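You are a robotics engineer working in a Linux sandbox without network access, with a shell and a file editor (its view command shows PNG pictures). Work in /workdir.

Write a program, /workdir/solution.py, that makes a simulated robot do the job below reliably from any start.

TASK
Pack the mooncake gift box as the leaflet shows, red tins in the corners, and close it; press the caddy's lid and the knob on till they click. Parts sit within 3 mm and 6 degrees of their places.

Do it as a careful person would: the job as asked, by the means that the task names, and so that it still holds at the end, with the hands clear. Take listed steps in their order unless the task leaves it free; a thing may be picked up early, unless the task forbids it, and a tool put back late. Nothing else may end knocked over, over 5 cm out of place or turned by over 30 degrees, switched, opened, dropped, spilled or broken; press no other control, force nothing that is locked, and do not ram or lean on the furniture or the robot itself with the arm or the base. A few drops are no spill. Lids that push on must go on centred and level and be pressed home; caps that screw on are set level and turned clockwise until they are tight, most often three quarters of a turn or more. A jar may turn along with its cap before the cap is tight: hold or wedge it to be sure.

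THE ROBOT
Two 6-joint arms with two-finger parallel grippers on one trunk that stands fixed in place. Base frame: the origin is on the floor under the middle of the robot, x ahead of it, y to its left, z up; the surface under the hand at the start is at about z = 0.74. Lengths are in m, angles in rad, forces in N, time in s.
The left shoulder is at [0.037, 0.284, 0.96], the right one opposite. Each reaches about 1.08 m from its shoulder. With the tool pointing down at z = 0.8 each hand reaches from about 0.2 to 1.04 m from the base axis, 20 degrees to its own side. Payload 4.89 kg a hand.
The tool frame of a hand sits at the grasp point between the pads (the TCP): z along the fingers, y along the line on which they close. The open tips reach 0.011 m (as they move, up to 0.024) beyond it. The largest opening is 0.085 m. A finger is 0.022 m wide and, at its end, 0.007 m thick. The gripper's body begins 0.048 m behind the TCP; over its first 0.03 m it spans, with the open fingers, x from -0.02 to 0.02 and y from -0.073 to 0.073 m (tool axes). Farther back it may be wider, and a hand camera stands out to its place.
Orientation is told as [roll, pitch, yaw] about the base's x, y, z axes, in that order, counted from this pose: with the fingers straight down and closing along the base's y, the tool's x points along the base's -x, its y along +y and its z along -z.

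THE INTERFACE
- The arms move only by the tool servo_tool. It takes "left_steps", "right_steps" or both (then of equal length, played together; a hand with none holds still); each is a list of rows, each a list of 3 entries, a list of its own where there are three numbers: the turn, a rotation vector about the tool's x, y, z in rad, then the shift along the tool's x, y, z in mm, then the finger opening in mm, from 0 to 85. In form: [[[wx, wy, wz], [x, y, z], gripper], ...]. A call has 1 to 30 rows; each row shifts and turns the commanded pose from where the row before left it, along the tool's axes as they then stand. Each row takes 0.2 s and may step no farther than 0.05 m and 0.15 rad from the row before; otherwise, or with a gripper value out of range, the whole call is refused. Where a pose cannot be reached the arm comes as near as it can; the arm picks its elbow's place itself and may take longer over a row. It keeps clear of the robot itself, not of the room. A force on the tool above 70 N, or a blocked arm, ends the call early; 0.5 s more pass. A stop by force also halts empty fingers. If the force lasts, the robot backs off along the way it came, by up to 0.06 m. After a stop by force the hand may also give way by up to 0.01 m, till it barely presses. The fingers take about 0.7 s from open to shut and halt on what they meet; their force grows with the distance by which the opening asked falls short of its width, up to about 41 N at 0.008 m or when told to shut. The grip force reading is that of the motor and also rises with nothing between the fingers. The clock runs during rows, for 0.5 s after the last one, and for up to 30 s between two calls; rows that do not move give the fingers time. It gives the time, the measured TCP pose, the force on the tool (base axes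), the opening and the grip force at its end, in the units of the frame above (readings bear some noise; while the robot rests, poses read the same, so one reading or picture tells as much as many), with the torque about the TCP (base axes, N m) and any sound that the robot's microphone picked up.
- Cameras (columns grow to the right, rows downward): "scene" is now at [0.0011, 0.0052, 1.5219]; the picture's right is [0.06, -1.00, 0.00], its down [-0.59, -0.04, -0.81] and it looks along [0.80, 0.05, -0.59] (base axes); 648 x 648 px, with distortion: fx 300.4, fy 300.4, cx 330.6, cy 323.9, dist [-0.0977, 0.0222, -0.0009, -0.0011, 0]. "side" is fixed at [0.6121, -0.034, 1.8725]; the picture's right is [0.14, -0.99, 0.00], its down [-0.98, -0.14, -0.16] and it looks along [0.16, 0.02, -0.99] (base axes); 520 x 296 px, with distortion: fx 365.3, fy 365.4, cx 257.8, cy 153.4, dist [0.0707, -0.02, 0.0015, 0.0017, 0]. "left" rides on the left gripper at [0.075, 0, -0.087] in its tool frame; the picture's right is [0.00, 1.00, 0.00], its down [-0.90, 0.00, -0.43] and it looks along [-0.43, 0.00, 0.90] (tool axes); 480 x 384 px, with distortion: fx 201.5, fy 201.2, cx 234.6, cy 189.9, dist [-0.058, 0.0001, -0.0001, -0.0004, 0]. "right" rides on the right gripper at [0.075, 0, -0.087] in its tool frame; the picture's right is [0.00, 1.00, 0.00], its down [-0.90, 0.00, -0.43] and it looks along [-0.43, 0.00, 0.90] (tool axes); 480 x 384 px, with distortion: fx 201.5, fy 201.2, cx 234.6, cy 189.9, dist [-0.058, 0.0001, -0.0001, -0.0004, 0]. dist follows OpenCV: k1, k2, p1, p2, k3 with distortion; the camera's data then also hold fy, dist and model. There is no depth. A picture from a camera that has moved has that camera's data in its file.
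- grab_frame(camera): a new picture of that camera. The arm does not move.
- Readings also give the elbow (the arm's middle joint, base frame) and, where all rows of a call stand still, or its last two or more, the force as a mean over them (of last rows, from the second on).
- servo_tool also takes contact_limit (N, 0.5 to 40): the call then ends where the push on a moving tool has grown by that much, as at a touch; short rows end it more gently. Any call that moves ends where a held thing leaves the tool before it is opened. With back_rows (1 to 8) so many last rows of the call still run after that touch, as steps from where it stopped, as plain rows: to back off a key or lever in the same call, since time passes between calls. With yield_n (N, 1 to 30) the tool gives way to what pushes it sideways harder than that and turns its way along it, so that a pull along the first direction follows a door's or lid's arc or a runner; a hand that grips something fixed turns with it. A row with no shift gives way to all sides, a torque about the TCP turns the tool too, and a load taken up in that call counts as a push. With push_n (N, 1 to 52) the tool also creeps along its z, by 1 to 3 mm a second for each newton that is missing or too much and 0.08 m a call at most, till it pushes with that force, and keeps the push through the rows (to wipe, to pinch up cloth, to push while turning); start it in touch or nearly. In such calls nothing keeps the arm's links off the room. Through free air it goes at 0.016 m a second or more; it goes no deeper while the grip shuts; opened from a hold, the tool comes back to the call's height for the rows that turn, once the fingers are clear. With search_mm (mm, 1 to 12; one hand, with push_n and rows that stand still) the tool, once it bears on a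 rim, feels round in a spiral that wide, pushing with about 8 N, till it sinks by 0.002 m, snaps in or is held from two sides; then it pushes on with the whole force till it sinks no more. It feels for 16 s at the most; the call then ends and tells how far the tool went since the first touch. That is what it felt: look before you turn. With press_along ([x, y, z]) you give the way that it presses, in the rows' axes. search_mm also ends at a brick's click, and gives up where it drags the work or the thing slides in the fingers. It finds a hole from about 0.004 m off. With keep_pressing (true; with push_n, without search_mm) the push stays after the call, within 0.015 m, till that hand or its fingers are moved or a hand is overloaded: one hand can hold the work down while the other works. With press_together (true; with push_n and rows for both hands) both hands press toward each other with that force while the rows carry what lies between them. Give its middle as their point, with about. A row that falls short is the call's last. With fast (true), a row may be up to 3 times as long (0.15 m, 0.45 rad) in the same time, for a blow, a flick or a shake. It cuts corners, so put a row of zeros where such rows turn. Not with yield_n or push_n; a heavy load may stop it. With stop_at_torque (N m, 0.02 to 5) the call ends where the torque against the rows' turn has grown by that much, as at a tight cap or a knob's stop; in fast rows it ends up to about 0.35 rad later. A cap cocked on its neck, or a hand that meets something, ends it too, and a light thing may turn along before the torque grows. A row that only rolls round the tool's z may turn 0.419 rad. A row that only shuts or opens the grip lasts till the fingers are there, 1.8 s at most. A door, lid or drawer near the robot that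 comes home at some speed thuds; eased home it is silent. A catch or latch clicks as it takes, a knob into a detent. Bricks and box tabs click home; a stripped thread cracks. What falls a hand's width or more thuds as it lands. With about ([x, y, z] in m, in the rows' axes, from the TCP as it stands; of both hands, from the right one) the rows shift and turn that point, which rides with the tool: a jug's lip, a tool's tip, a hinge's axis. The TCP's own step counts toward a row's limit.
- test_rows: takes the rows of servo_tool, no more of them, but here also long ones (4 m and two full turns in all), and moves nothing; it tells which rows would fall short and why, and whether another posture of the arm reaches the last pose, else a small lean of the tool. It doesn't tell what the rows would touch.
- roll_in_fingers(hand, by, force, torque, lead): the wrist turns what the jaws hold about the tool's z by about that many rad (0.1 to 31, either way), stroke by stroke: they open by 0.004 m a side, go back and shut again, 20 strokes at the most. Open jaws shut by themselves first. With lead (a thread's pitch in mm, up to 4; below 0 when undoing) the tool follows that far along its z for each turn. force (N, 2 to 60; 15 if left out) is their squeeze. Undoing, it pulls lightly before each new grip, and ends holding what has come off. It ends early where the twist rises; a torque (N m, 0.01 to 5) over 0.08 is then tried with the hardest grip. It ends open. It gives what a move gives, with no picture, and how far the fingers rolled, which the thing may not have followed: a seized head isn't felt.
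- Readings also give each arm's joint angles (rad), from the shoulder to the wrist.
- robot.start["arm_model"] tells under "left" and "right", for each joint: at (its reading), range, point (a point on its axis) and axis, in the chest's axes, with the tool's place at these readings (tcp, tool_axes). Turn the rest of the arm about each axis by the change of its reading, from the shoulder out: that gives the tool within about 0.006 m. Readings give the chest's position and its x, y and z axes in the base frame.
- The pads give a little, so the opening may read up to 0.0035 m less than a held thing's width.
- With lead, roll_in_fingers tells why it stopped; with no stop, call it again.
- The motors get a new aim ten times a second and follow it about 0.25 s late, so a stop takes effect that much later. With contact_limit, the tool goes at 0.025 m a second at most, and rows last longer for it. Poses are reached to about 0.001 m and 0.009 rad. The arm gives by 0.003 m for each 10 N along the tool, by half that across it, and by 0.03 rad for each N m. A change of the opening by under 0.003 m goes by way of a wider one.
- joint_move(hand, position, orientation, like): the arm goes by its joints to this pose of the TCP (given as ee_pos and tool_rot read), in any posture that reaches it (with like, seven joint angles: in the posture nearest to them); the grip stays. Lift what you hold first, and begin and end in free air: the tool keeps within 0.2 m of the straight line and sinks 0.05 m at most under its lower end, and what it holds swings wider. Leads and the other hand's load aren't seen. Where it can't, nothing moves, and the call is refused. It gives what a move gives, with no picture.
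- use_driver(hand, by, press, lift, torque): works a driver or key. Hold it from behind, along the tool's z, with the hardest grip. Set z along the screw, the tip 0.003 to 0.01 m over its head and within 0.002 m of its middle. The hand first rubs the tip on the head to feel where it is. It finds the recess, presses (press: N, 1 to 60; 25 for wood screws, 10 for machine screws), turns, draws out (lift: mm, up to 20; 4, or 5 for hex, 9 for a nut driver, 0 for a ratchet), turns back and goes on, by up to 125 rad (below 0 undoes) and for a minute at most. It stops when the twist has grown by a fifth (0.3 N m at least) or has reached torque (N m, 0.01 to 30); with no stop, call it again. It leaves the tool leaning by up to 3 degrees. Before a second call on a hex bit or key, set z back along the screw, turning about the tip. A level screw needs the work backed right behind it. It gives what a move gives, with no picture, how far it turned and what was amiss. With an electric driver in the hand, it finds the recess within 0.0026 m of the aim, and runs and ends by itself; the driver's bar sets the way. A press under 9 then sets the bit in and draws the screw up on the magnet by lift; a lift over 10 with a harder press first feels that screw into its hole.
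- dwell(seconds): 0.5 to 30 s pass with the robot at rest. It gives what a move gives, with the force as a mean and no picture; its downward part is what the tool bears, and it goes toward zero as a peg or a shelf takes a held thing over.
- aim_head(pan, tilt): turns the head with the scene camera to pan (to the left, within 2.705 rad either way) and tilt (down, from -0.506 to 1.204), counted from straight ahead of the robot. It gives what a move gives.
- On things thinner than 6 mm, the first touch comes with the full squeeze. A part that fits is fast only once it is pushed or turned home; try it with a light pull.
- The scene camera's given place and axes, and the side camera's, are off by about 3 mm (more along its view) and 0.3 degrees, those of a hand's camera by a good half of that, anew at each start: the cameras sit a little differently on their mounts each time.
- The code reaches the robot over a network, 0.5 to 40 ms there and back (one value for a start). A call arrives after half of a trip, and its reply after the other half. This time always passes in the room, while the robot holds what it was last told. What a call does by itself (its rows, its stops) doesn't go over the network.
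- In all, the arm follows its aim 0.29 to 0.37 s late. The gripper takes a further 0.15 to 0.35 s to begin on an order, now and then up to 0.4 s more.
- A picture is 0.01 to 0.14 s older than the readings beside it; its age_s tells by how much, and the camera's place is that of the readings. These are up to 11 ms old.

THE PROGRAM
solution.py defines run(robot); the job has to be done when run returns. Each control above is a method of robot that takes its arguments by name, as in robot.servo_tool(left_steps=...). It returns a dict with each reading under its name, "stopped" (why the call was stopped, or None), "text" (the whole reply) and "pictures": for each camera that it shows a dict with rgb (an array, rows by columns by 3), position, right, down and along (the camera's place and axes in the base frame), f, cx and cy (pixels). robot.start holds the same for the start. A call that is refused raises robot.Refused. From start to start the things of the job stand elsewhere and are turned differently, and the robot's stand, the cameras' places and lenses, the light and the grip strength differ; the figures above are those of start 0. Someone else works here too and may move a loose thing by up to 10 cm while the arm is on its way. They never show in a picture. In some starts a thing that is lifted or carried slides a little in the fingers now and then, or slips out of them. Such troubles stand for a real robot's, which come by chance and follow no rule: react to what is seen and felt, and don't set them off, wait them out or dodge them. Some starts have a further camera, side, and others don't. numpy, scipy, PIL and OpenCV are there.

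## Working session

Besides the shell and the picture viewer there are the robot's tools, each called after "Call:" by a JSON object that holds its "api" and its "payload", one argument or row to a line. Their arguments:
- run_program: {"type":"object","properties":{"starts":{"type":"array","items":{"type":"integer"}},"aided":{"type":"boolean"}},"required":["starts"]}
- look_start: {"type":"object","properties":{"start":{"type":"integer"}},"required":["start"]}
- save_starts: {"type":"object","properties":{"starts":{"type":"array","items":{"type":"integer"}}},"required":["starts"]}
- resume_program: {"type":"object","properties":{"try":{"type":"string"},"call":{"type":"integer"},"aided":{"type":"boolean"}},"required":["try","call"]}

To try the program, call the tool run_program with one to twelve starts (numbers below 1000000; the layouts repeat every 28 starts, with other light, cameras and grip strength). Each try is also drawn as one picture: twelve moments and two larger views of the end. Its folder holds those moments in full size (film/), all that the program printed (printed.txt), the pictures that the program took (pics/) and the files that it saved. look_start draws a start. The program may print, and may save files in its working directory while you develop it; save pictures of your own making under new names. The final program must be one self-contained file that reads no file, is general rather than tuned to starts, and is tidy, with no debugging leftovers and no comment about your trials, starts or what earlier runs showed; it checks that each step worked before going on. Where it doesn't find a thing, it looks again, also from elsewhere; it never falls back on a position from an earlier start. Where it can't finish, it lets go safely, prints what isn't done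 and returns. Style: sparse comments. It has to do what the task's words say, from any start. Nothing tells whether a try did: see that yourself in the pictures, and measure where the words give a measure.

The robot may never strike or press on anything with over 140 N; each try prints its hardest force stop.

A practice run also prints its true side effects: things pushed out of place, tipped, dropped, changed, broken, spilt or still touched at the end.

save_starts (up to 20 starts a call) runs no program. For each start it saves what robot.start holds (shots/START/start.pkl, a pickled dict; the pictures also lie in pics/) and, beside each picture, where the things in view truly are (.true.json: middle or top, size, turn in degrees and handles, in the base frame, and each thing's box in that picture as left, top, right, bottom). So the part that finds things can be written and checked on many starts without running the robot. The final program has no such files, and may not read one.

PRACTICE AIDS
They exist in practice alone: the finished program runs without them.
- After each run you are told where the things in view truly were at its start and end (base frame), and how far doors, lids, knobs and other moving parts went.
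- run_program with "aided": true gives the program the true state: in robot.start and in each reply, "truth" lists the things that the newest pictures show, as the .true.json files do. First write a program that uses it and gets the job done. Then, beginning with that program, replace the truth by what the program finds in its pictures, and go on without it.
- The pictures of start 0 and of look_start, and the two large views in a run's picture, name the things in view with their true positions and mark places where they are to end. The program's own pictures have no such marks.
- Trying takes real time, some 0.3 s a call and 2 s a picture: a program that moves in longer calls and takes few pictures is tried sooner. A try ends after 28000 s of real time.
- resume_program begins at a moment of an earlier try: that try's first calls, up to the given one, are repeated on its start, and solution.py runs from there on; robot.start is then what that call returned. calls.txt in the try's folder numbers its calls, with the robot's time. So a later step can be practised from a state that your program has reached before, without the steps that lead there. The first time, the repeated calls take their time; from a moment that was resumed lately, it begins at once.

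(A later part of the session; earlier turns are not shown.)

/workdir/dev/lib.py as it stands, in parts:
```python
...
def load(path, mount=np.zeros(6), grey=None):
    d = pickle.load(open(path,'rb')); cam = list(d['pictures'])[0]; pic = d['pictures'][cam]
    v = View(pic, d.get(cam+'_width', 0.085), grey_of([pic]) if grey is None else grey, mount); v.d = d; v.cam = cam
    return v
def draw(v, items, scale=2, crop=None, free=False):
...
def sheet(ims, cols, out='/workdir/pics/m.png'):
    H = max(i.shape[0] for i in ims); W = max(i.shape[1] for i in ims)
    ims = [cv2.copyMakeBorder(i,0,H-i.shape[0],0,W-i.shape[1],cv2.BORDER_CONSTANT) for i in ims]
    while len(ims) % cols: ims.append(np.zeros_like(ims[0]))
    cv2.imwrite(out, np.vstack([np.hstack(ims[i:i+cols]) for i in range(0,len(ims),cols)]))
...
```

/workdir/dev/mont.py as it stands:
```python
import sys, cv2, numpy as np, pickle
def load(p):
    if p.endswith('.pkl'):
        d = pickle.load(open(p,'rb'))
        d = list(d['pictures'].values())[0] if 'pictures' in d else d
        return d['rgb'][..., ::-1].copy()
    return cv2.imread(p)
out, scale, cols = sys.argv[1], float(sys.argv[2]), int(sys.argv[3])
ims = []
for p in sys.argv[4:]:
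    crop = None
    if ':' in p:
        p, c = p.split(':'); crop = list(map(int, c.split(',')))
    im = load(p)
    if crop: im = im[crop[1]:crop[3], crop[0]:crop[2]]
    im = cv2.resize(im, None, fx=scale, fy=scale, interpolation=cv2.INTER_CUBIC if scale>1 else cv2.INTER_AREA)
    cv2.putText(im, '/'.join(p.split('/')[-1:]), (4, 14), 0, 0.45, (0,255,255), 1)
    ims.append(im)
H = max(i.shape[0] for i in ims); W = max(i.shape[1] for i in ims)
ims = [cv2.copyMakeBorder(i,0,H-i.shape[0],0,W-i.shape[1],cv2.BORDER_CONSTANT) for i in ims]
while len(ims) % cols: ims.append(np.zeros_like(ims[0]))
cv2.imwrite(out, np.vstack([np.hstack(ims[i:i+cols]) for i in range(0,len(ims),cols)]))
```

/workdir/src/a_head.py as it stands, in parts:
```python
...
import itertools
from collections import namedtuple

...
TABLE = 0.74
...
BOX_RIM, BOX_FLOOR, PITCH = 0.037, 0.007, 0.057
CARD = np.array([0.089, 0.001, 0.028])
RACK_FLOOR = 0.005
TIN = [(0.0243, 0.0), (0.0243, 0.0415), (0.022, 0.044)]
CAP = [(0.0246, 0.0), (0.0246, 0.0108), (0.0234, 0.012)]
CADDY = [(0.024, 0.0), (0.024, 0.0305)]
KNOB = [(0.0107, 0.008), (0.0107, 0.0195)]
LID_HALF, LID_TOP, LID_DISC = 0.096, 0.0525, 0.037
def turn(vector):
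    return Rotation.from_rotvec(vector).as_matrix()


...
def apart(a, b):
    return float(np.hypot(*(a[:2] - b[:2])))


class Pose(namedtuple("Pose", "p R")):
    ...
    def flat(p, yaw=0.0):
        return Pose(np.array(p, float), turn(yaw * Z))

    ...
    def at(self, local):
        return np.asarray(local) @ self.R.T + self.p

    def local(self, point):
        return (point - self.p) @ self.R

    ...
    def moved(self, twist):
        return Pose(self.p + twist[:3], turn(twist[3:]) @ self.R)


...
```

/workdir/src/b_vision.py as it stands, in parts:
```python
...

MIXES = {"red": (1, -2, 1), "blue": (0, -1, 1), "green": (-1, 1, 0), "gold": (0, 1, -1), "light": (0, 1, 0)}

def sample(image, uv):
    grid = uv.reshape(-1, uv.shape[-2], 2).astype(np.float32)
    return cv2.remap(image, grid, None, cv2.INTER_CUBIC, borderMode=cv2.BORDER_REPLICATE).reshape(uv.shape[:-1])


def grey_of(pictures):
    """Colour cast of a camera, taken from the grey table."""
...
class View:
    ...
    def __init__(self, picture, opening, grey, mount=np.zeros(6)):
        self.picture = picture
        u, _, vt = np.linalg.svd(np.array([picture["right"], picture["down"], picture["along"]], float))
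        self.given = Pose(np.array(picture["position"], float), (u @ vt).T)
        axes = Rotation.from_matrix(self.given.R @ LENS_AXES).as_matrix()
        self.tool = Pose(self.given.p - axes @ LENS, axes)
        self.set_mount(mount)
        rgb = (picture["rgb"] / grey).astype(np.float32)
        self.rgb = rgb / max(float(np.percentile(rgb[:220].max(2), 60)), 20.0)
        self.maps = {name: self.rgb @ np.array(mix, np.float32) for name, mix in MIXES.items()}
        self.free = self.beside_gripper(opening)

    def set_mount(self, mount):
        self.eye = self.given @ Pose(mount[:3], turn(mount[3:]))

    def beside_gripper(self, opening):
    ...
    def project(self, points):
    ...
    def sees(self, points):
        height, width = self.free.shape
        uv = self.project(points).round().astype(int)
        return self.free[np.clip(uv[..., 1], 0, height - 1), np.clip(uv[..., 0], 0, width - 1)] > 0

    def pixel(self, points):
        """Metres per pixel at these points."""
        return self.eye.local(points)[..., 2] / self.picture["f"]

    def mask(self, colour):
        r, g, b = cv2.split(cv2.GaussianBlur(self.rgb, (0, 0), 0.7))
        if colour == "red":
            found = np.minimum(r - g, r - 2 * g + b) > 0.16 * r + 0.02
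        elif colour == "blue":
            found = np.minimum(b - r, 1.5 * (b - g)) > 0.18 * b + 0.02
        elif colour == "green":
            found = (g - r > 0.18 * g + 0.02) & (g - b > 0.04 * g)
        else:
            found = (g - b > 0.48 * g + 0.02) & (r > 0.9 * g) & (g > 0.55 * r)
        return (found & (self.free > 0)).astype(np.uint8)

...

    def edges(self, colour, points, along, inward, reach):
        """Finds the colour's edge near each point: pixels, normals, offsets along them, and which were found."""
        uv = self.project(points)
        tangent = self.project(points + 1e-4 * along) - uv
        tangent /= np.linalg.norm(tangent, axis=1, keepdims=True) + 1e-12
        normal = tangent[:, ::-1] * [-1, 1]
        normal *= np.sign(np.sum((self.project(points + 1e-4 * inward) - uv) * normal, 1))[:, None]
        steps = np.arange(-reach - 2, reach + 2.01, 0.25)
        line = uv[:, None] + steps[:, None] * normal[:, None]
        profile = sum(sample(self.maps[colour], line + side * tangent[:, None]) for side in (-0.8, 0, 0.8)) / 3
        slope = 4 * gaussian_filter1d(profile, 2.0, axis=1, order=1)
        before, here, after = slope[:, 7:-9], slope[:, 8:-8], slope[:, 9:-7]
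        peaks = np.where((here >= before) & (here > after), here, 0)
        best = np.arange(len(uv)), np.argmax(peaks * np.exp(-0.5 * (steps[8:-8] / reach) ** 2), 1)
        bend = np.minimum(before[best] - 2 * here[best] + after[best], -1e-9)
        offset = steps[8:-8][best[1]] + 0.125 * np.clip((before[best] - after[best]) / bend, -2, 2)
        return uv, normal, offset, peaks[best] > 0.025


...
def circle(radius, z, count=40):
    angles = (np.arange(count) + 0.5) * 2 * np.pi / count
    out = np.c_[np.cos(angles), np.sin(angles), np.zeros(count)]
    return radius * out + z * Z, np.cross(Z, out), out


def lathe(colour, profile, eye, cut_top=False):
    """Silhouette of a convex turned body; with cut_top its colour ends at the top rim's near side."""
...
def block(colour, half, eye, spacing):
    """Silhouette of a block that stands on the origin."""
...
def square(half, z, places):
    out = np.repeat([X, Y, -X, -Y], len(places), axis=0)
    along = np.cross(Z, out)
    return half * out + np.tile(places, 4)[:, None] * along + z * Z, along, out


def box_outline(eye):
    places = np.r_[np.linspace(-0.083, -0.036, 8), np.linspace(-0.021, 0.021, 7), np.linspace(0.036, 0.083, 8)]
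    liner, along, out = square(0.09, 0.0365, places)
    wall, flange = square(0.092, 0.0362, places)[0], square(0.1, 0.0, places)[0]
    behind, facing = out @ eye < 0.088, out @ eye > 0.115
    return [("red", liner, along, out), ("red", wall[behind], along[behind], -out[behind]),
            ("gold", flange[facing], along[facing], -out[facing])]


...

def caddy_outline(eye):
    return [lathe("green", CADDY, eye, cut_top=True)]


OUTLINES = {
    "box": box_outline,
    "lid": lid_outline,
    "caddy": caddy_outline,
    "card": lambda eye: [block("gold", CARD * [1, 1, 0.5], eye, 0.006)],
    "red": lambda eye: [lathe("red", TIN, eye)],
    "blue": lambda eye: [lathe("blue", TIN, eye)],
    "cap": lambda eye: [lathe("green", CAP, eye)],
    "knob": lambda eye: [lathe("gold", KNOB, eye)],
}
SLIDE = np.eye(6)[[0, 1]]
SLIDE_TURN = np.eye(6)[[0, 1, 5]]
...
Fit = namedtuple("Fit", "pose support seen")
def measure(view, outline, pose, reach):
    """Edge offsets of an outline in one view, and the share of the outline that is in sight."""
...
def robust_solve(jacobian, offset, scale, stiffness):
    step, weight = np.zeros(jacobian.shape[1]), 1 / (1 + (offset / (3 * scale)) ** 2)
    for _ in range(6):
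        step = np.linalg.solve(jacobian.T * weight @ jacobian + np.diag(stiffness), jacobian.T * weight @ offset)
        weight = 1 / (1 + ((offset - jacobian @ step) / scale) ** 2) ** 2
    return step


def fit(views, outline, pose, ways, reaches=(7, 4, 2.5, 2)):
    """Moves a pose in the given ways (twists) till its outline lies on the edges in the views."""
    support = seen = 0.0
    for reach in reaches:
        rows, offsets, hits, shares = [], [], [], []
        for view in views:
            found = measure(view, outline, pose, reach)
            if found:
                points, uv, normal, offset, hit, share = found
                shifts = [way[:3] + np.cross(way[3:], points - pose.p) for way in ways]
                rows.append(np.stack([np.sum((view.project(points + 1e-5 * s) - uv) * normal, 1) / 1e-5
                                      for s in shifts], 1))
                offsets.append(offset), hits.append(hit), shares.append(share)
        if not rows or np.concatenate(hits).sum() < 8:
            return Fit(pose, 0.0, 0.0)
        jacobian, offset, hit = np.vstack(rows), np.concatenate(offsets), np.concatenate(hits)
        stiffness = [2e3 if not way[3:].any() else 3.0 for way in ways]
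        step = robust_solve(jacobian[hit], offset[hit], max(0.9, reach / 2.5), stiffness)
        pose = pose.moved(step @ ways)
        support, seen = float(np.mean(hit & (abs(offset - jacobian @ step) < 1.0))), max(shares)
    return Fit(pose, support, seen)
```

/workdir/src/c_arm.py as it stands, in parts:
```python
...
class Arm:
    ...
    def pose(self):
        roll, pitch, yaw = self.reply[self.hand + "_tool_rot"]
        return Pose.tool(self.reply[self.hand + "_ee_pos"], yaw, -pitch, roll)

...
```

View /workdir/pics/m.png

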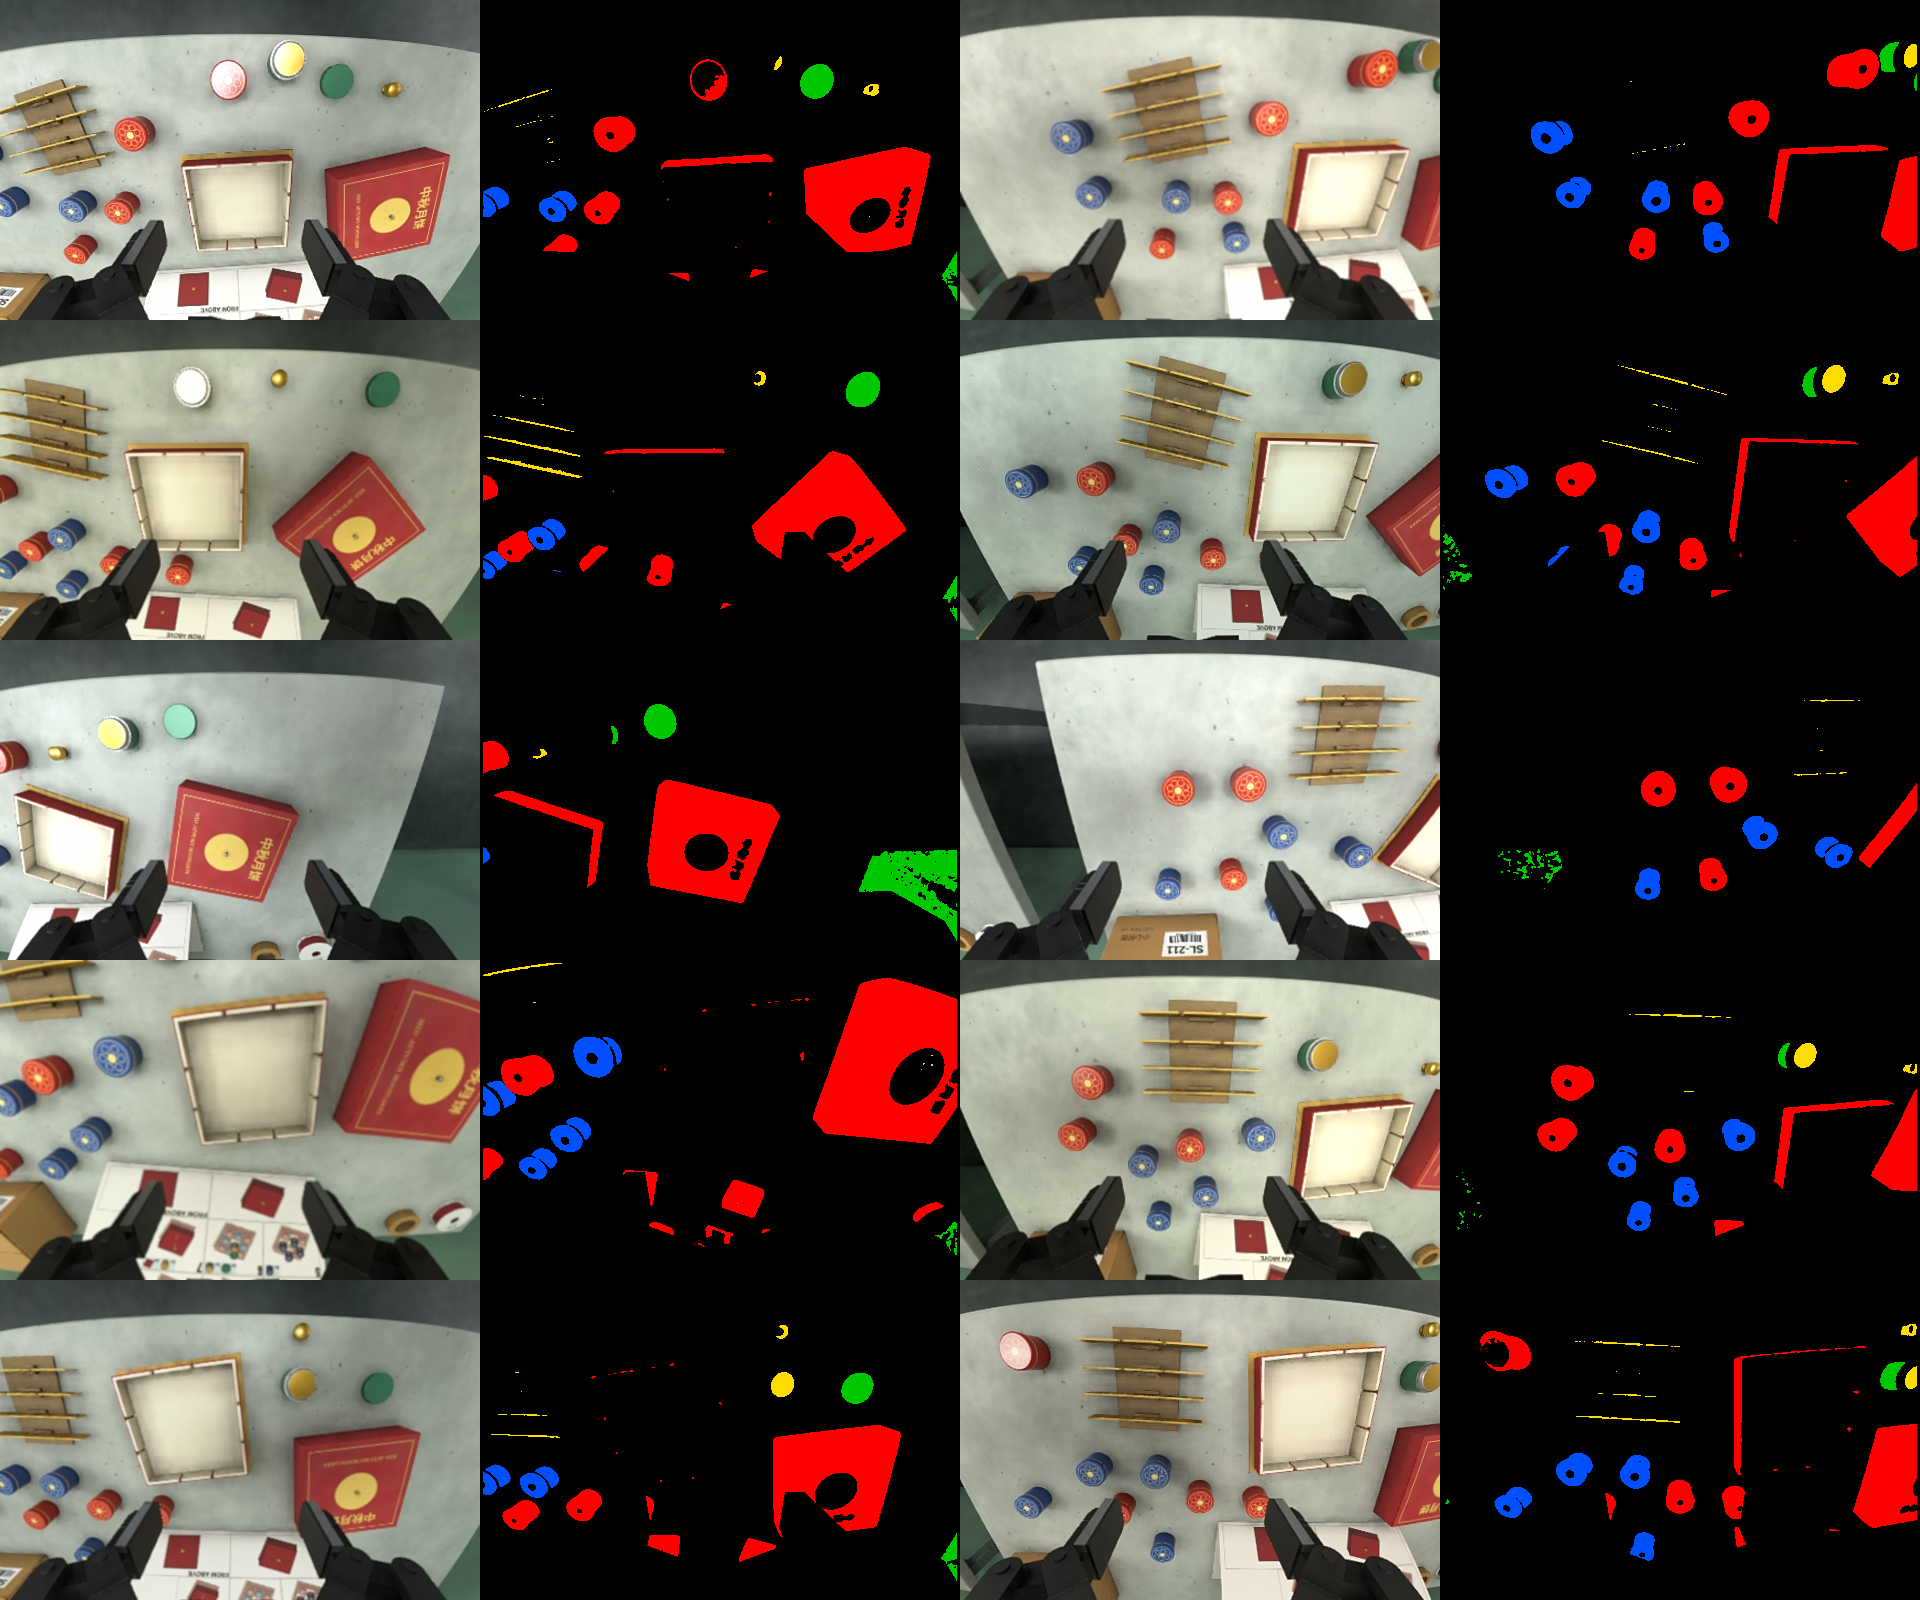

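```bash
cd /workdir && python - <<'E'
s=open('src/b_vision.py').read()
s=s.replace("found = (g - b > 0.48 * g + 0.02) & (r > 0.9 * g) & (g > 0.55 * r)","found = (g - b > 0.25 * g + 0.02) & (r > 0.9 * g) & (g > 0.55 * r)")
s=s.replace('''        self.free = self.beside_gripper(opening)
''','''        self.masks = self.colour_masks()
        self.free = self.beside_gripper(opening)
''')
a=s.index("    def mask(self, colour):"); b=s.index("    def edges(")
s=s[:a]+'''    def colour_masks(self):
        r, g, b = cv2.split(cv2.GaussianBlur(self.rgb, (0, 0), 0.7))
        return {"red": np.minimum(r - g, r - 2 * g + b) > 0.12 * r + 0.02,
                "blue": np.minimum(b - r, 1.5 * (b - g)) > 0.14 * b + 0.02,
                "green": (g - r > 0.16 * g + 0.02) & (g - b > 0.03 * g),
                "gold": (g - b > 0.25 * g + 0.02) & (r > 0.9 * g) & (g > 0.55 * r)}

    def share(self, colour, points):
        """Share of the visible points that show this colour."""
        uv = self.project(points[self.sees(points)]).round().astype(int)
        return float(self.masks[colour][uv[:, 1], uv[:, 0]].mean()) if len(uv) else 0.0

    def hide(self, points):
        """Leaves out the part of the picture that a body with these corners covers."""
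        cover = np.zeros_like(self.free)
        cv2.fillConvexPoly(cover, cv2.convexHull(self.project(points).round().astype(np.int32)), 1)
        self.free = self.free * (1 - cv2.dilate(cover, np.ones((7, 7), np.uint8)))

'''+s[b:]
a=s.index("def caddy_outline"); b=s.index("SLIDE = np.eye")
s=s[:a]+'''def caddy_outline(eye):
    points, along, out = circle(*CADDY_TOP)
    top = [("gold", points, along, -out)]
    return top + [lathe("green", CADDY, eye, cut_top=True)] if np.hypot(*eye[:2]) > 0.4 * eye[2] else top


def card_outline(eye):
    return [block("gold", CARD * [1, 1, 0.5], eye, 0.006)]


def turned(colour, profile):
    return lambda eye: [lathe(colour, profile, eye)]


'''+s[b:]
open('src/b_vision.py','w').write(s)
s=open('src/a_head.py').read()
s=s.replace("KNOB = [","CADDY_TOP = (0.0195, 0.0395)\nTEA = [(0.024, 0.0), (0.0246, 0.0428), (0.0234, 0.044)]\nKNOB = [")
s=s.replace("from collections import namedtuple","from collections import namedtuple")
open('src/a_head.py','w').write(s)
E
cat > src/b_world.py <<'E'


# ---------------------------------------------------------------- finding things

# The footprint is a rectangle (half) grown by a radius; the patch is a radius and a height that show the colour.
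Kind = namedtuple("Kind", "count colour outline half radius height patch")
KINDS = {
    "lid": Kind(1, "red", lid_outline, (LID_HALF, LID_HALF), 0.0, 0.0525, (0.07, LID_TOP)),
    "box": Kind(1, "red", box_outline, (0.1, 0.1), 0.0, 0.051, (None, BOX_RIM)),
    "red": Kind(4, "red", turned("red", TIN), (0, 0), 0.025, 0.044, (0.015, 0.022)),
    "blue": Kind(4, "blue", turned("blue", TIN), (0, 0), 0.025, 0.044, (0.015, 0.022)),
    "card": Kind(4, "gold", card_outline, CARD[:2], 0.0, 0.028, (None, 0.014)),
    "caddy": Kind(1, "gold", caddy_outline, (0, 0), 0.0245, 0.040, (0.013, 0.040)),
    "tea": Kind(0, "green", turned("green", TEA), (0, 0), 0.025, 0.044, (0.015, 0.022)),
    "cap": Kind(1, "green", turned("green", CAP), (0, 0), 0.025, 0.012, (0.017, 0.006)),
    "knob": Kind(1, "gold", turned("gold", KNOB), (0, 0), 0.011, 0.021, (0.006, 0.014)),
}
SYMMETRY = {"lid": np.pi / 2, "box": np.pi / 2, "card": np.pi}
GRID = 0.003


def outside(kind, local):
    """Signed distance of points from a kind's footprint."""
    over = np.abs(local[..., :2]) - KINDS[kind].half
    return np.linalg.norm(np.maximum(over, 0), axis=-1) + np.minimum(over.max(-1), 0) - KINDS[kind].radius


def pattern(kind, yaw):
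    """What a kind looks like from above: positive on its colour, negative beside it."""
    size = int((np.hypot(*KINDS[kind].half) + KINDS[kind].radius + 0.02) / GRID)
    cells = np.moveaxis(np.mgrid[-size:size + 1, -size:size + 1], 0, -1) * GRID
    d = outside(kind, cells @ turn(yaw * Z)[:2, :2])
    if kind == "box":
        plus, minus = abs(d + 0.006) < 0.004, (abs(d + 0.02) < 0.005) | (abs(d - 0.012) < 0.003)
    else:
        plus, minus = d < (-0.006 if kind == "caddy" else 0.002), abs(d - 0.012) < 0.005
    return (plus / plus.sum() - minus / minus.sum()).astype(np.float32)


def seeds(view, kind):
    """Poses on the table at which the picture looks most like this kind."""
    spec = KINDS[kind]
    foot = TABLE + (RACK_FLOOR if kind == "card" else 0.0)
    xs = np.arange(0.5, 1.22, GRID)
    ys = view.eye.p[1] + np.arange(-0.45, 0.45, GRID)
    cells = np.stack(np.meshgrid(xs, ys, [foot + spec.patch[1]], indexing="ij"), -1)[:, :, 0]
    if kind in ("box", "card"):
        image = np.clip(view.maps[spec.colour], 0, 0.12 if kind == "box" else 0.5) * (8 if kind == "box" else 2)
    else:
        image = view.masks[spec.colour]
    ground = sample(cv2.GaussianBlur((image * view.free).astype(np.float32), (0, 0), 0.8), view.project(cells))
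    yaws = np.arange(0, SYMMETRY.get(kind, 0.01), 0.05 if kind == "card" else 0.09)
    scores = np.array([cv2.filter2D(ground, -1, pattern(kind, yaw), borderType=cv2.BORDER_CONSTANT) for yaw in yaws])
    best = scores.max(0)
    peaks = np.argwhere((best == cv2.dilate(best, np.ones((11, 11)))) & (best > 0.12))
    peaks = sorted(peaks.tolist(), key=lambda ij: -best[tuple(ij)])[:spec.count + 5]
    return [Pose.flat([xs[i], ys[j], foot], yaws[scores[:, i, j].argmax()]) for i, j in peaks]


def shows(view, kind, pose):
    """Share of a kind's patch that has its colour at this pose."""
    spec = KINDS[kind]
    radius, z = spec.patch
    if kind == "box":
        return 1 - view.share("red", pose.at(square(0.078, z, np.linspace(-0.07, 0.07, 12))[0]))
    points = np.outer(np.linspace(-0.08, 0.08, 30), X) + z * Z if kind == "card" else circle(radius, z)[0]
    return view.share(spec.colour, pose.at(points))


def locate(view, kind, guess):
    """Fits a standing thing near the guess; None unless the picture bears it out."""
    ways = SLIDE_TURN if kind in SYMMETRY else SLIDE
    found = fit([view], KINDS[kind].outline, guess, ways)
    if found.support > 0.55 and found.seen > 0.5 and shows(view, kind, found.pose) > 0.55:
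        return found
E
cat > dev/det.py <<'E'
from lib import *
import time
def truth(st):
    p=f'../shots/{int(st)%28}/pics/000_scene.true.json'
    return json.load(open(p))['things'] if os.path.exists(p) else None
for st in sys.argv[1:]:
    vs=[load(f'../runs/007_start{st}/s{i}.pkl') for i in range(8)]
    gs={c:grey_of([v.picture for v in vs if v.cam==c]) for c in ('left','right')}
    vs=[load(f'../runs/007_start{st}/s{i}.pkl',grey=gs[vs[i].cam]) for i in range(8)]
    t0=time.time(); ims=[]; allf=[]
    for i,v in enumerate(vs):
        items=[]
        for kind in KINDS:
            if kind=='tea': continue
            for g in seeds(v,kind):
                if shows(v,kind,g)<0.3: continue
                f=locate(v,kind,g)
                if f: items.append((KINDS[kind].outline,f.pose)); allf.append((kind,f,i,shows(v,kind,f.pose)))
        ims.append(draw(v,items,1)[:320])
    print('start',st,'time',round(time.time()-t0,1))
    for kind in KINDS:
        cl=[]
        for k,f,i,sh in sorted([a for a in allf if a[0]==kind],key=lambda a:-a[1].support):
            for c in cl:
                if apart(c[0][0].pose.p,f.pose.p)<0.018: c.append((f,i,sh)); break
            else: cl.append([(f,i,sh)])
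        if cl: print(' ',kind,len(cl),'|',' ; '.join('%.2f,%.2f '%tuple(c[0][0].pose.p[:2])+'/'.join('%d'%(100*f.support) for f,i,sh in c) for c in cl))
    sheet(ims,4)
E
cd dev && python det.py 0 1 2 4 5
```

```text
start 0 time 16.4
  lid 1 | 0.88,0.40 83/78/71
  box 1 | 0.88,0.13 76/70/69/60/60/55
  red 4 | 0.99,-0.22 100/100/96/96/86/86/76 ; 0.88,-0.09 96/96/95/79/72 ; 0.74,-0.04 93/91/91/89 ; 0.66,0.11 90/90
  blue 4 | 0.86,-0.33 93/86/76/73 ; 0.87,-0.18 86/83/82/74/70/66 ; 0.76,-0.35 84/76 ; 0.97,-0.07 74/73/65/65/64/60
  card 7 | 0.72,-0.19 100/97/59 ; 0.75,-0.19 98/79/70 ; 0.68,-0.20 98/94/66 ; 0.79,-0.18 97/83/83/69 ; 0.78,0.14 87/86/59 ; 0.77,0.11 87 ; 1.09,-0.43 57/56
  caddy 1 | 0.64,0.19 74
  cap 1 | 0.66,0.28 73/64
  knob 6 | 0.67,0.37 100/80 ; 0.92,0.48 73/66 ; 0.86,0.51 70 ; 0.87,0.46 63 ; 0.63,0.18 60 ; 0.79,0.02 58
start 1 time 15.5
  lid 1 | 0.88,0.33 96/96/92
  box 1 | 0.83,0.04 77/59/57/56
  red 4 | 0.93,-0.28 94/93/91/87/55/55 ; 0.98,0.01 93/90/68/57 ; 0.96,-0.12 88/81/67/64/64/61 ; 0.80,-0.32 82/80/77
  blue 4 | 0.81,-0.45 89 ; 0.98,-0.38 87/67/67/66 ; 0.90,-0.20 82/77/74/71/68/65/65 ; 1.03,-0.25 76/76/57
  card 7 | 0.65,-0.16 100/93/90 ; 0.73,-0.18 95/93/87 ; 0.82,-0.06 94 ; 0.76,-0.18 88/81 ; 0.69,-0.17 80/75/73 ; 0.82,0.14 58 ; 0.73,0.09 55
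  caddy 1 | 0.66,0.06 77
  cap 1 | 0.65,0.35 100/80
  knob 5 | 0.64,0.18 95/83/76 ; 0.95,0.40 68/60 ; 0.97,0.35 66/65 ; 0.94,0.42 58 ; 0.92,0.40 56
start 2 time 14.9
  lid 1 | 0.87,0.40 98/96/91
  box 1 | 0.89,0.09 84/72/70/65/60/57
  red 4 | 0.96,-0.34 98/98/96/81 ; 0.78,-0.34 96/84 ; 0.70,0.04 94/79 ; 0.78,-0.45 88/70
  blue 4 | 0.87,-0.27 96/90/85/75/69 ; 0.98,-0.47 94/94/92/92/83/80 ; 0.91,-0.11 94/89/89/88/71/69/68 ; 1.05,-0.24 92/92/87/81/66/64
  card 7 | 0.69,-0.17 100/100/63 ; 0.72,-0.18 100/98/93 ; 0.65,-0.18 98/91/63 ; 0.76,-0.17 97/87/75/68 ; 0.79,0.12 87 ; 0.80,0.15 79 ; 1.09,-0.44 56
  caddy 1 | 0.68,0.24 100/80
  cap 2 | 0.67,0.34 100/88 ; 0.68,0.25 88
  knob 6 | 0.71,0.13 100/93/87 ; 0.95,0.46 72/65 ; 0.88,0.47 71/56 ; 0.88,0.52 70 ; 0.94,0.51 66 ; 0.90,0.52 56
start 4 time 14.9
  lid 1 | 0.92,0.20 100/99/87/87
  box 1 | 0.91,-0.05 74/66/57/56
  red 7 | 0.89,-0.23 100/93/92/85/79 ; 1.03,-0.53 100/97/97 ; 0.97,-0.34 98/98/91/88 ; 0.84,-0.30 96/95/95/94/89 ; 1.13,-0.02 60 ; 1.13,0.05 58 ; 1.09,-0.17 56
  blue 4 | 1.10,-0.38 96/76/63 ; 0.93,-0.49 89/78/78/65/60 ; 0.77,-0.44 86/75 ; 0.78,-0.58 79
  card 9 | 0.69,-0.27 100/79 ; 0.72,-0.27 95/81 ; 0.76,-0.27 95/95/94 ; 0.65,-0.27 93/75 ; 0.89,0.05 90/88 ; 0.81,-0.07 90 ; 0.80,-0.05 88 ; 0.72,-0.21 62 ; 0.75,-0.23 62
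  caddy 1 | 0.66,0.11 84
  cap 1 | 0.72,-0.12 100/83/71
  knob 4 | 0.80,0.36 93/81/78/77 ; 1.00,0.16 76/62/60 ; 1.01,0.20 74/66/56 ; 1.09,-0.48 62
start 5 time 14.6
  lid 1 | 0.85,0.39 68/66/65
  box 1 | 0.87,0.15 64/63/57
  red 5 | 1.02,-0.35 100/86/83 ; 0.85,-0.16 100/89/87/80/80/79/77 ; 0.83,-0.35 93/92/84 ; 0.74,-0.31 91/85 ; 1.05,-0.35 58
  blue 4 | 0.83,-0.04 91/62/56 ; 0.89,-0.24 86/62/61/60/58 ; 0.96,-0.13 79/65/61/59/55 ; 1.02,-0.22 65
  card 9 | 0.76,-0.14 98/94/77 ; 0.65,-0.15 96/76/69 ; 0.69,-0.14 94/91/58 ; 0.73,-0.15 87/75/72 ; 0.77,0.15 87/86/59 ; 0.77,0.12 86 ; 0.76,-0.11 75 ; 1.09,-0.45 67 ; 1.09,-0.41 60
  caddy 1 | 0.70,0.04 81/75
  cap 1 | 0.67,0.40 100
  knob 2 | 0.92,0.45 69/64 ; 0.85,0.46 59
```

```bash
cd /workdir && python dev/mont.py pics/m2.png 6 3 runs/007_start5/s0.pkl:330,50,430,130 runs/007_start5/s5.pkl:400,70,480,150 runs/007_start5/s1.pkl:60,50,160,130 runs/007_start5/s6.pkl:60,20,160,100 runs/007_start5/s3.pkl:160,20,260,100 runs/007_start5/s5.pkl:150,40,250,120; python -c "
import cv2,numpy as np
a=cv2.imread('pics/m.png');b=cv2.imread('pics/m2.png')
b=cv2.copyMakeBorder(b,0,0,0,a.shape[1]-b.shape[1],0);cv2.imwrite('pics/m.png',np.vstack([a,b]))"
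```

```text
(no output)
```

View /workdir/pics/m.png

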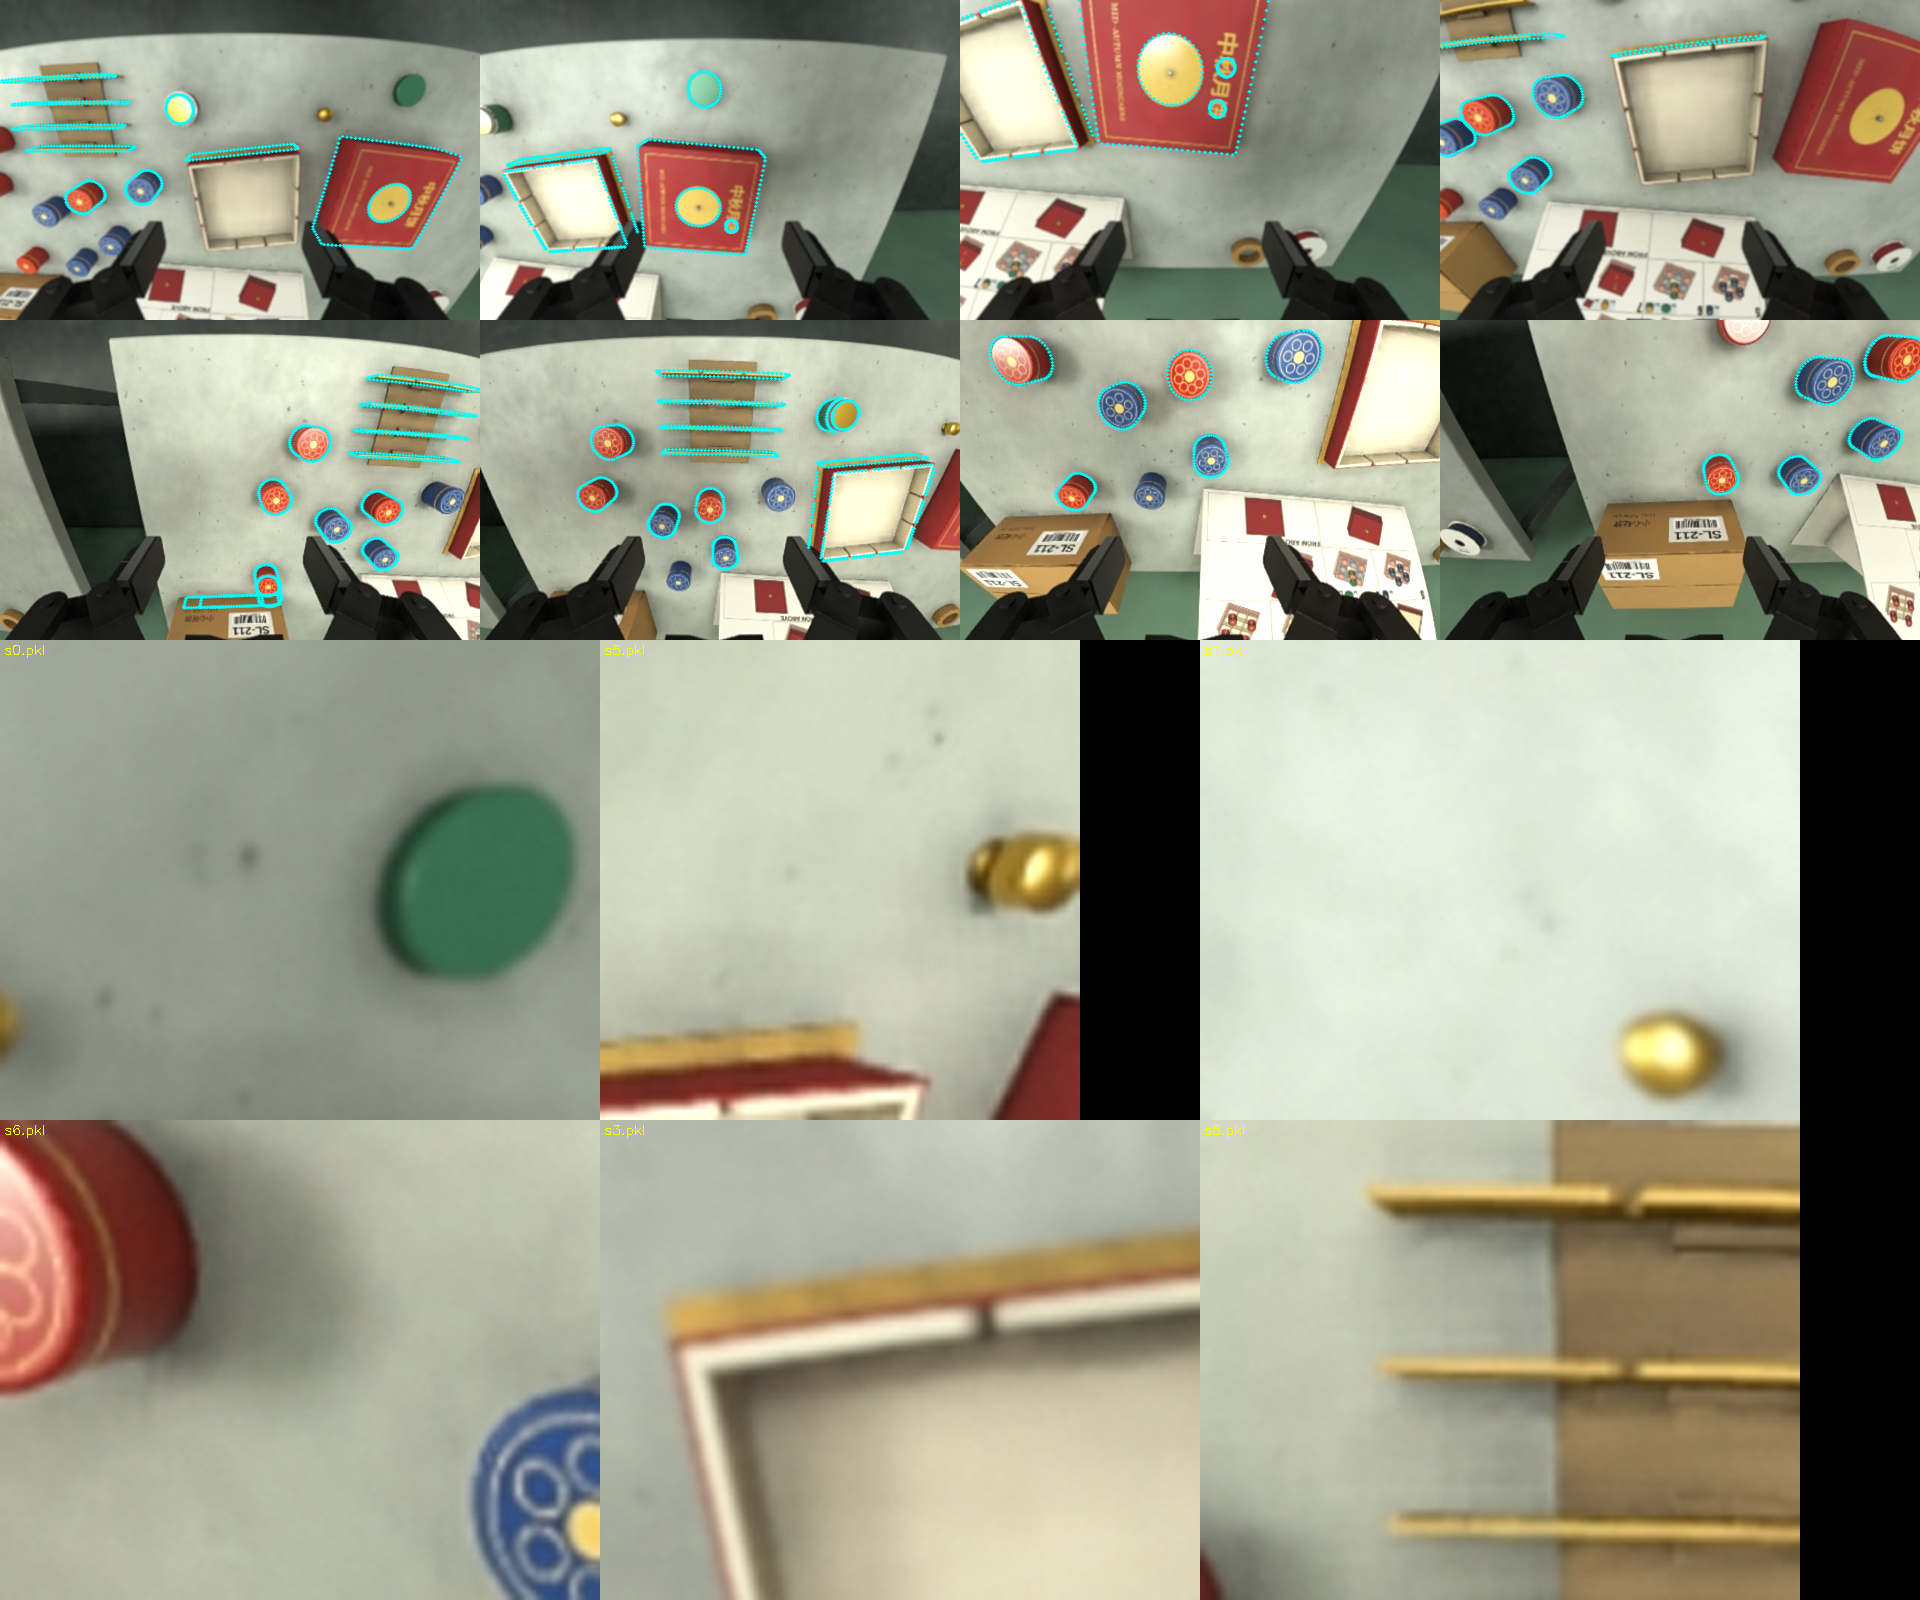

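```bash
cd /workdir && python - <<'E'
s=open('src/b_vision.py').read()
a=s.index("    def hide(self, points):"); b=s.index("    def edges(")
s=s[:a]+'''    def cover(self, points):
        """The part of the picture that a body with these corners covers."""
        cover = np.zeros_like(self.free)
        if self.eye.local(points)[:, 2].min() > 0.02:
            cv2.fillConvexPoly(cover, cv2.convexHull(self.project(points).round().astype(np.int32)), 1)
        return cv2.dilate(cover, np.ones((7, 7), np.uint8))

'''+s[b:]
a=s.index("def fit(views")
s=s[:a]+'''def fit(views, outline, pose, ways, reaches=(7, 4, 2.5, 2), free_mount=False):
    """Moves a pose in the given ways (twists), and maybe the camera's mount, till the outline lies on the edges."""
    support = seen = 0.0
    stiffness = [3.0 if way[3:].any() else 2e3 for way in ways] + free_mount * [2e3] * 6
    for reach in reaches:
        rows, offsets, hits, shares = [], [], [], []
        for view in views:
            found = measure(view, outline, pose, reach)
            if found:
                points, uv, normal, offset, hit, share = found
                shifts = [way[:3] + np.cross(way[3:], points - pose.p) for way in ways]
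                if free_mount:
                    shifts += [-axis for axis in view.eye.R.T]
                    shifts += [np.cross(points - view.eye.p, axis) for axis in view.eye.R.T]
                rows.append(np.stack([np.sum((view.project(points + 1e-5 * s) - uv) * normal, 1) / 1e-5
                                      for s in shifts], 1))
                offsets.append(offset), hits.append(hit), shares.append(share)
        if not rows or np.concatenate(hits).sum() < 8:
            return Fit(pose, 0.0, 0.0)
        jacobian, offset, hit = np.vstack(rows), np.concatenate(offsets), np.concatenate(hits)
        step = robust_solve(jacobian[hit], offset[hit], max(0.9, reach / 2.5), stiffness)
        pose = pose.moved(step[:len(ways)] @ ways)
        for view in views if free_mount else []:
            view.set_mount(view.mount + step[-6:])
        support, seen = float(np.mean(hit & (abs(offset - jacobian @ step) < 1.0))), max(shares)
    return Fit(pose, support, seen)
'''
s=s.replace('''    def set_mount(self, mount):
''','''    def set_mount(self, mount):
        self.mount = mount
''')
s=s.replace('''"light": (0, 1, 0)}''','''"dark": (0, -1, 0)}''')
s=s.replace('''return [("red", liner, along, out), ("red", wall[behind], along[behind], -out[behind]),''','''return [("dark", liner, along, out), ("dark", wall[behind], along[behind], -out[behind]),''')
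open('src/b_vision.py','w').write(s)
s=open('src/b_world.py').read()
s=s.replace("def seeds(view, kind):","def seeds(view, kind, taken):").replace("(image * view.free)","(image * (view.free > taken))")
s=s.replace('''    "knob": Kind(''','''    "rack": Kind(0, None, None, (0.045, 0.075), 0.0, 0.02, None),
    "knob": Kind(''')
s+='''

def corners(kind, pose):
    spec = KINDS[kind]
    ring = circle(1.0, 0.0, 12)[0]
    ring = spec.radius * ring + np.sign(ring) * [*spec.half, 0]
    return pose.at(np.vstack([ring, ring + spec.height * Z]))


class Thing:
    def __init__(self, kind, pose):
        self.kind, self.pose = kind, pose

    def distance(self, points):
        return outside(self.kind, self.pose.local(points))


class Table:
    """The things that stand loose on the table."""

    def __init__(self):
        self.things = []
        self.counts = {kind: spec.count for kind, spec in KINDS.items()}

    def all(self, *kinds):
        return [thing for thing in self.things if thing.kind in kinds]

    def missing(self):
        return [kind for kind, count in self.counts.items() if len(self.all(kind)) < count]

    def recognise(self, views):
        """Fills in the missing things with the candidates that the views agree on best."""
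        for kind in self.missing():
            found = []
            for view in views:
                taken = np.max([view.cover(corners(t.kind, t.pose)) for t in self.things if t.kind != "rack"]
                               + [0 * view.free], axis=0)
                for guess in seeds(view, kind, taken):
                    if shows(view, kind, guess) > 0.3 and all(apart(guess.p, pose.p) > 0.012 for pose in found):
                        found += [sighting.pose for sighting in [locate(view, kind, guess)] if sighting]
            ranked = []
            for pose in found:
                fits = [fit([view], KINDS[kind].outline, pose, SLIDE, (4, 2)) for view in views
                        if view.sees(pose.p) and view.pixel(pose.p) > 0]
                good = [f for f in fits if f.seen > 0.5 and apart(f.pose.p, pose.p) < 0.008]
                ranked.append((sum(max(f.support - 0.45, 0) for f in good), pose))
            for score, pose in sorted(ranked, key=lambda entry: -entry[0]):
                room = 0.02 if kind == "card" else 0.7 * (KINDS[kind].radius + min(KINDS[kind].half))
                if kind in self.missing() and all(t.distance(pose.p) > room for t in self.things if t.kind != "rack"):
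                    self.things.append(Thing(kind, pose))
'''
open('src/b_world.py','w').write(s)
E
cat > dev/det.py <<'E'
from lib import *
import time
NAMES={'lotus mooncake tin':'red','bean mooncake tin':'blue','slotted card divider':'card','mooncake box base':'box','mooncake box lid':'lid','tea caddy':'caddy','tea caddy lid':'cap'}
def truth(st):
    p=f'../shots/{int(st)%28}/pics/000_scene.true.json'
    return json.load(open(p))['things'] if os.path.exists(p) else None
allims=[]
for st in sys.argv[1:]:
    vs=[load(f'../runs/007_start{st}/s{i}.pkl') for i in range(8)]
    gs={c:grey_of([v.picture for v in vs if v.cam==c]) for c in ('left','right')}
    vs=[load(f'../runs/007_start{st}/s{i}.pkl',grey=gs[vs[i].cam]) for i in range(8)]
    t0=time.time(); T=Table(); T.recognise(vs)
    print('start',st,'time',round(time.time()-t0,1),'missing',T.missing(),end=' ')
    tr=truth(st)
    if tr:
        print([round(1000*min(apart(t.pose.p,np.array(x['centre'])) for t in T.all(NAMES[x['name']]))) for x in tr if x['name'] in NAMES],end='')
    print()
    for i in (0,5): allims.append(draw(vs[i],[(KINDS[t.kind].outline,t.pose) for t in T.things],1)[:300])
sheet(allims,4)
E
cd dev && python det.py 0 1 2 4 5 6 7 9 36 39 40 41
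```

```text
start 0 time 14.0 missing [] 
start 1 time 14.7 missing [] 
start 2 time 14.2 missing [] 
start 4 time 14.4 missing [] 
start 5 time 12.8 missing ['knob'] 
start 6 time 15.6 missing [] 
start 7 time 15.5 missing [] 
start 9 time 16.1 missing [] 
start 36 time 16.0 missing [] [3, 1, 6, 4, 3, 1, 1, 1, 2, 1, 1, 2, 2, 4, 4, 2]
start 39 time 16.3 missing [] [2, 3, 3, 2, 2, 4, 4, 3, 1, 3, 3, 3, 3, 2, 2, 2]
start 40 time 16.5 missing [] [0, 3, 3, 2, 2, 1, 0, 2, 2, 2, 2, 3, 3, 2, 4, 6]
start 41 time 16.1 missing [] [2, 1, 3, 2, 1, 5, 2, 3, 6, 2, 2, 5, 5, 2, 2, 3]
```

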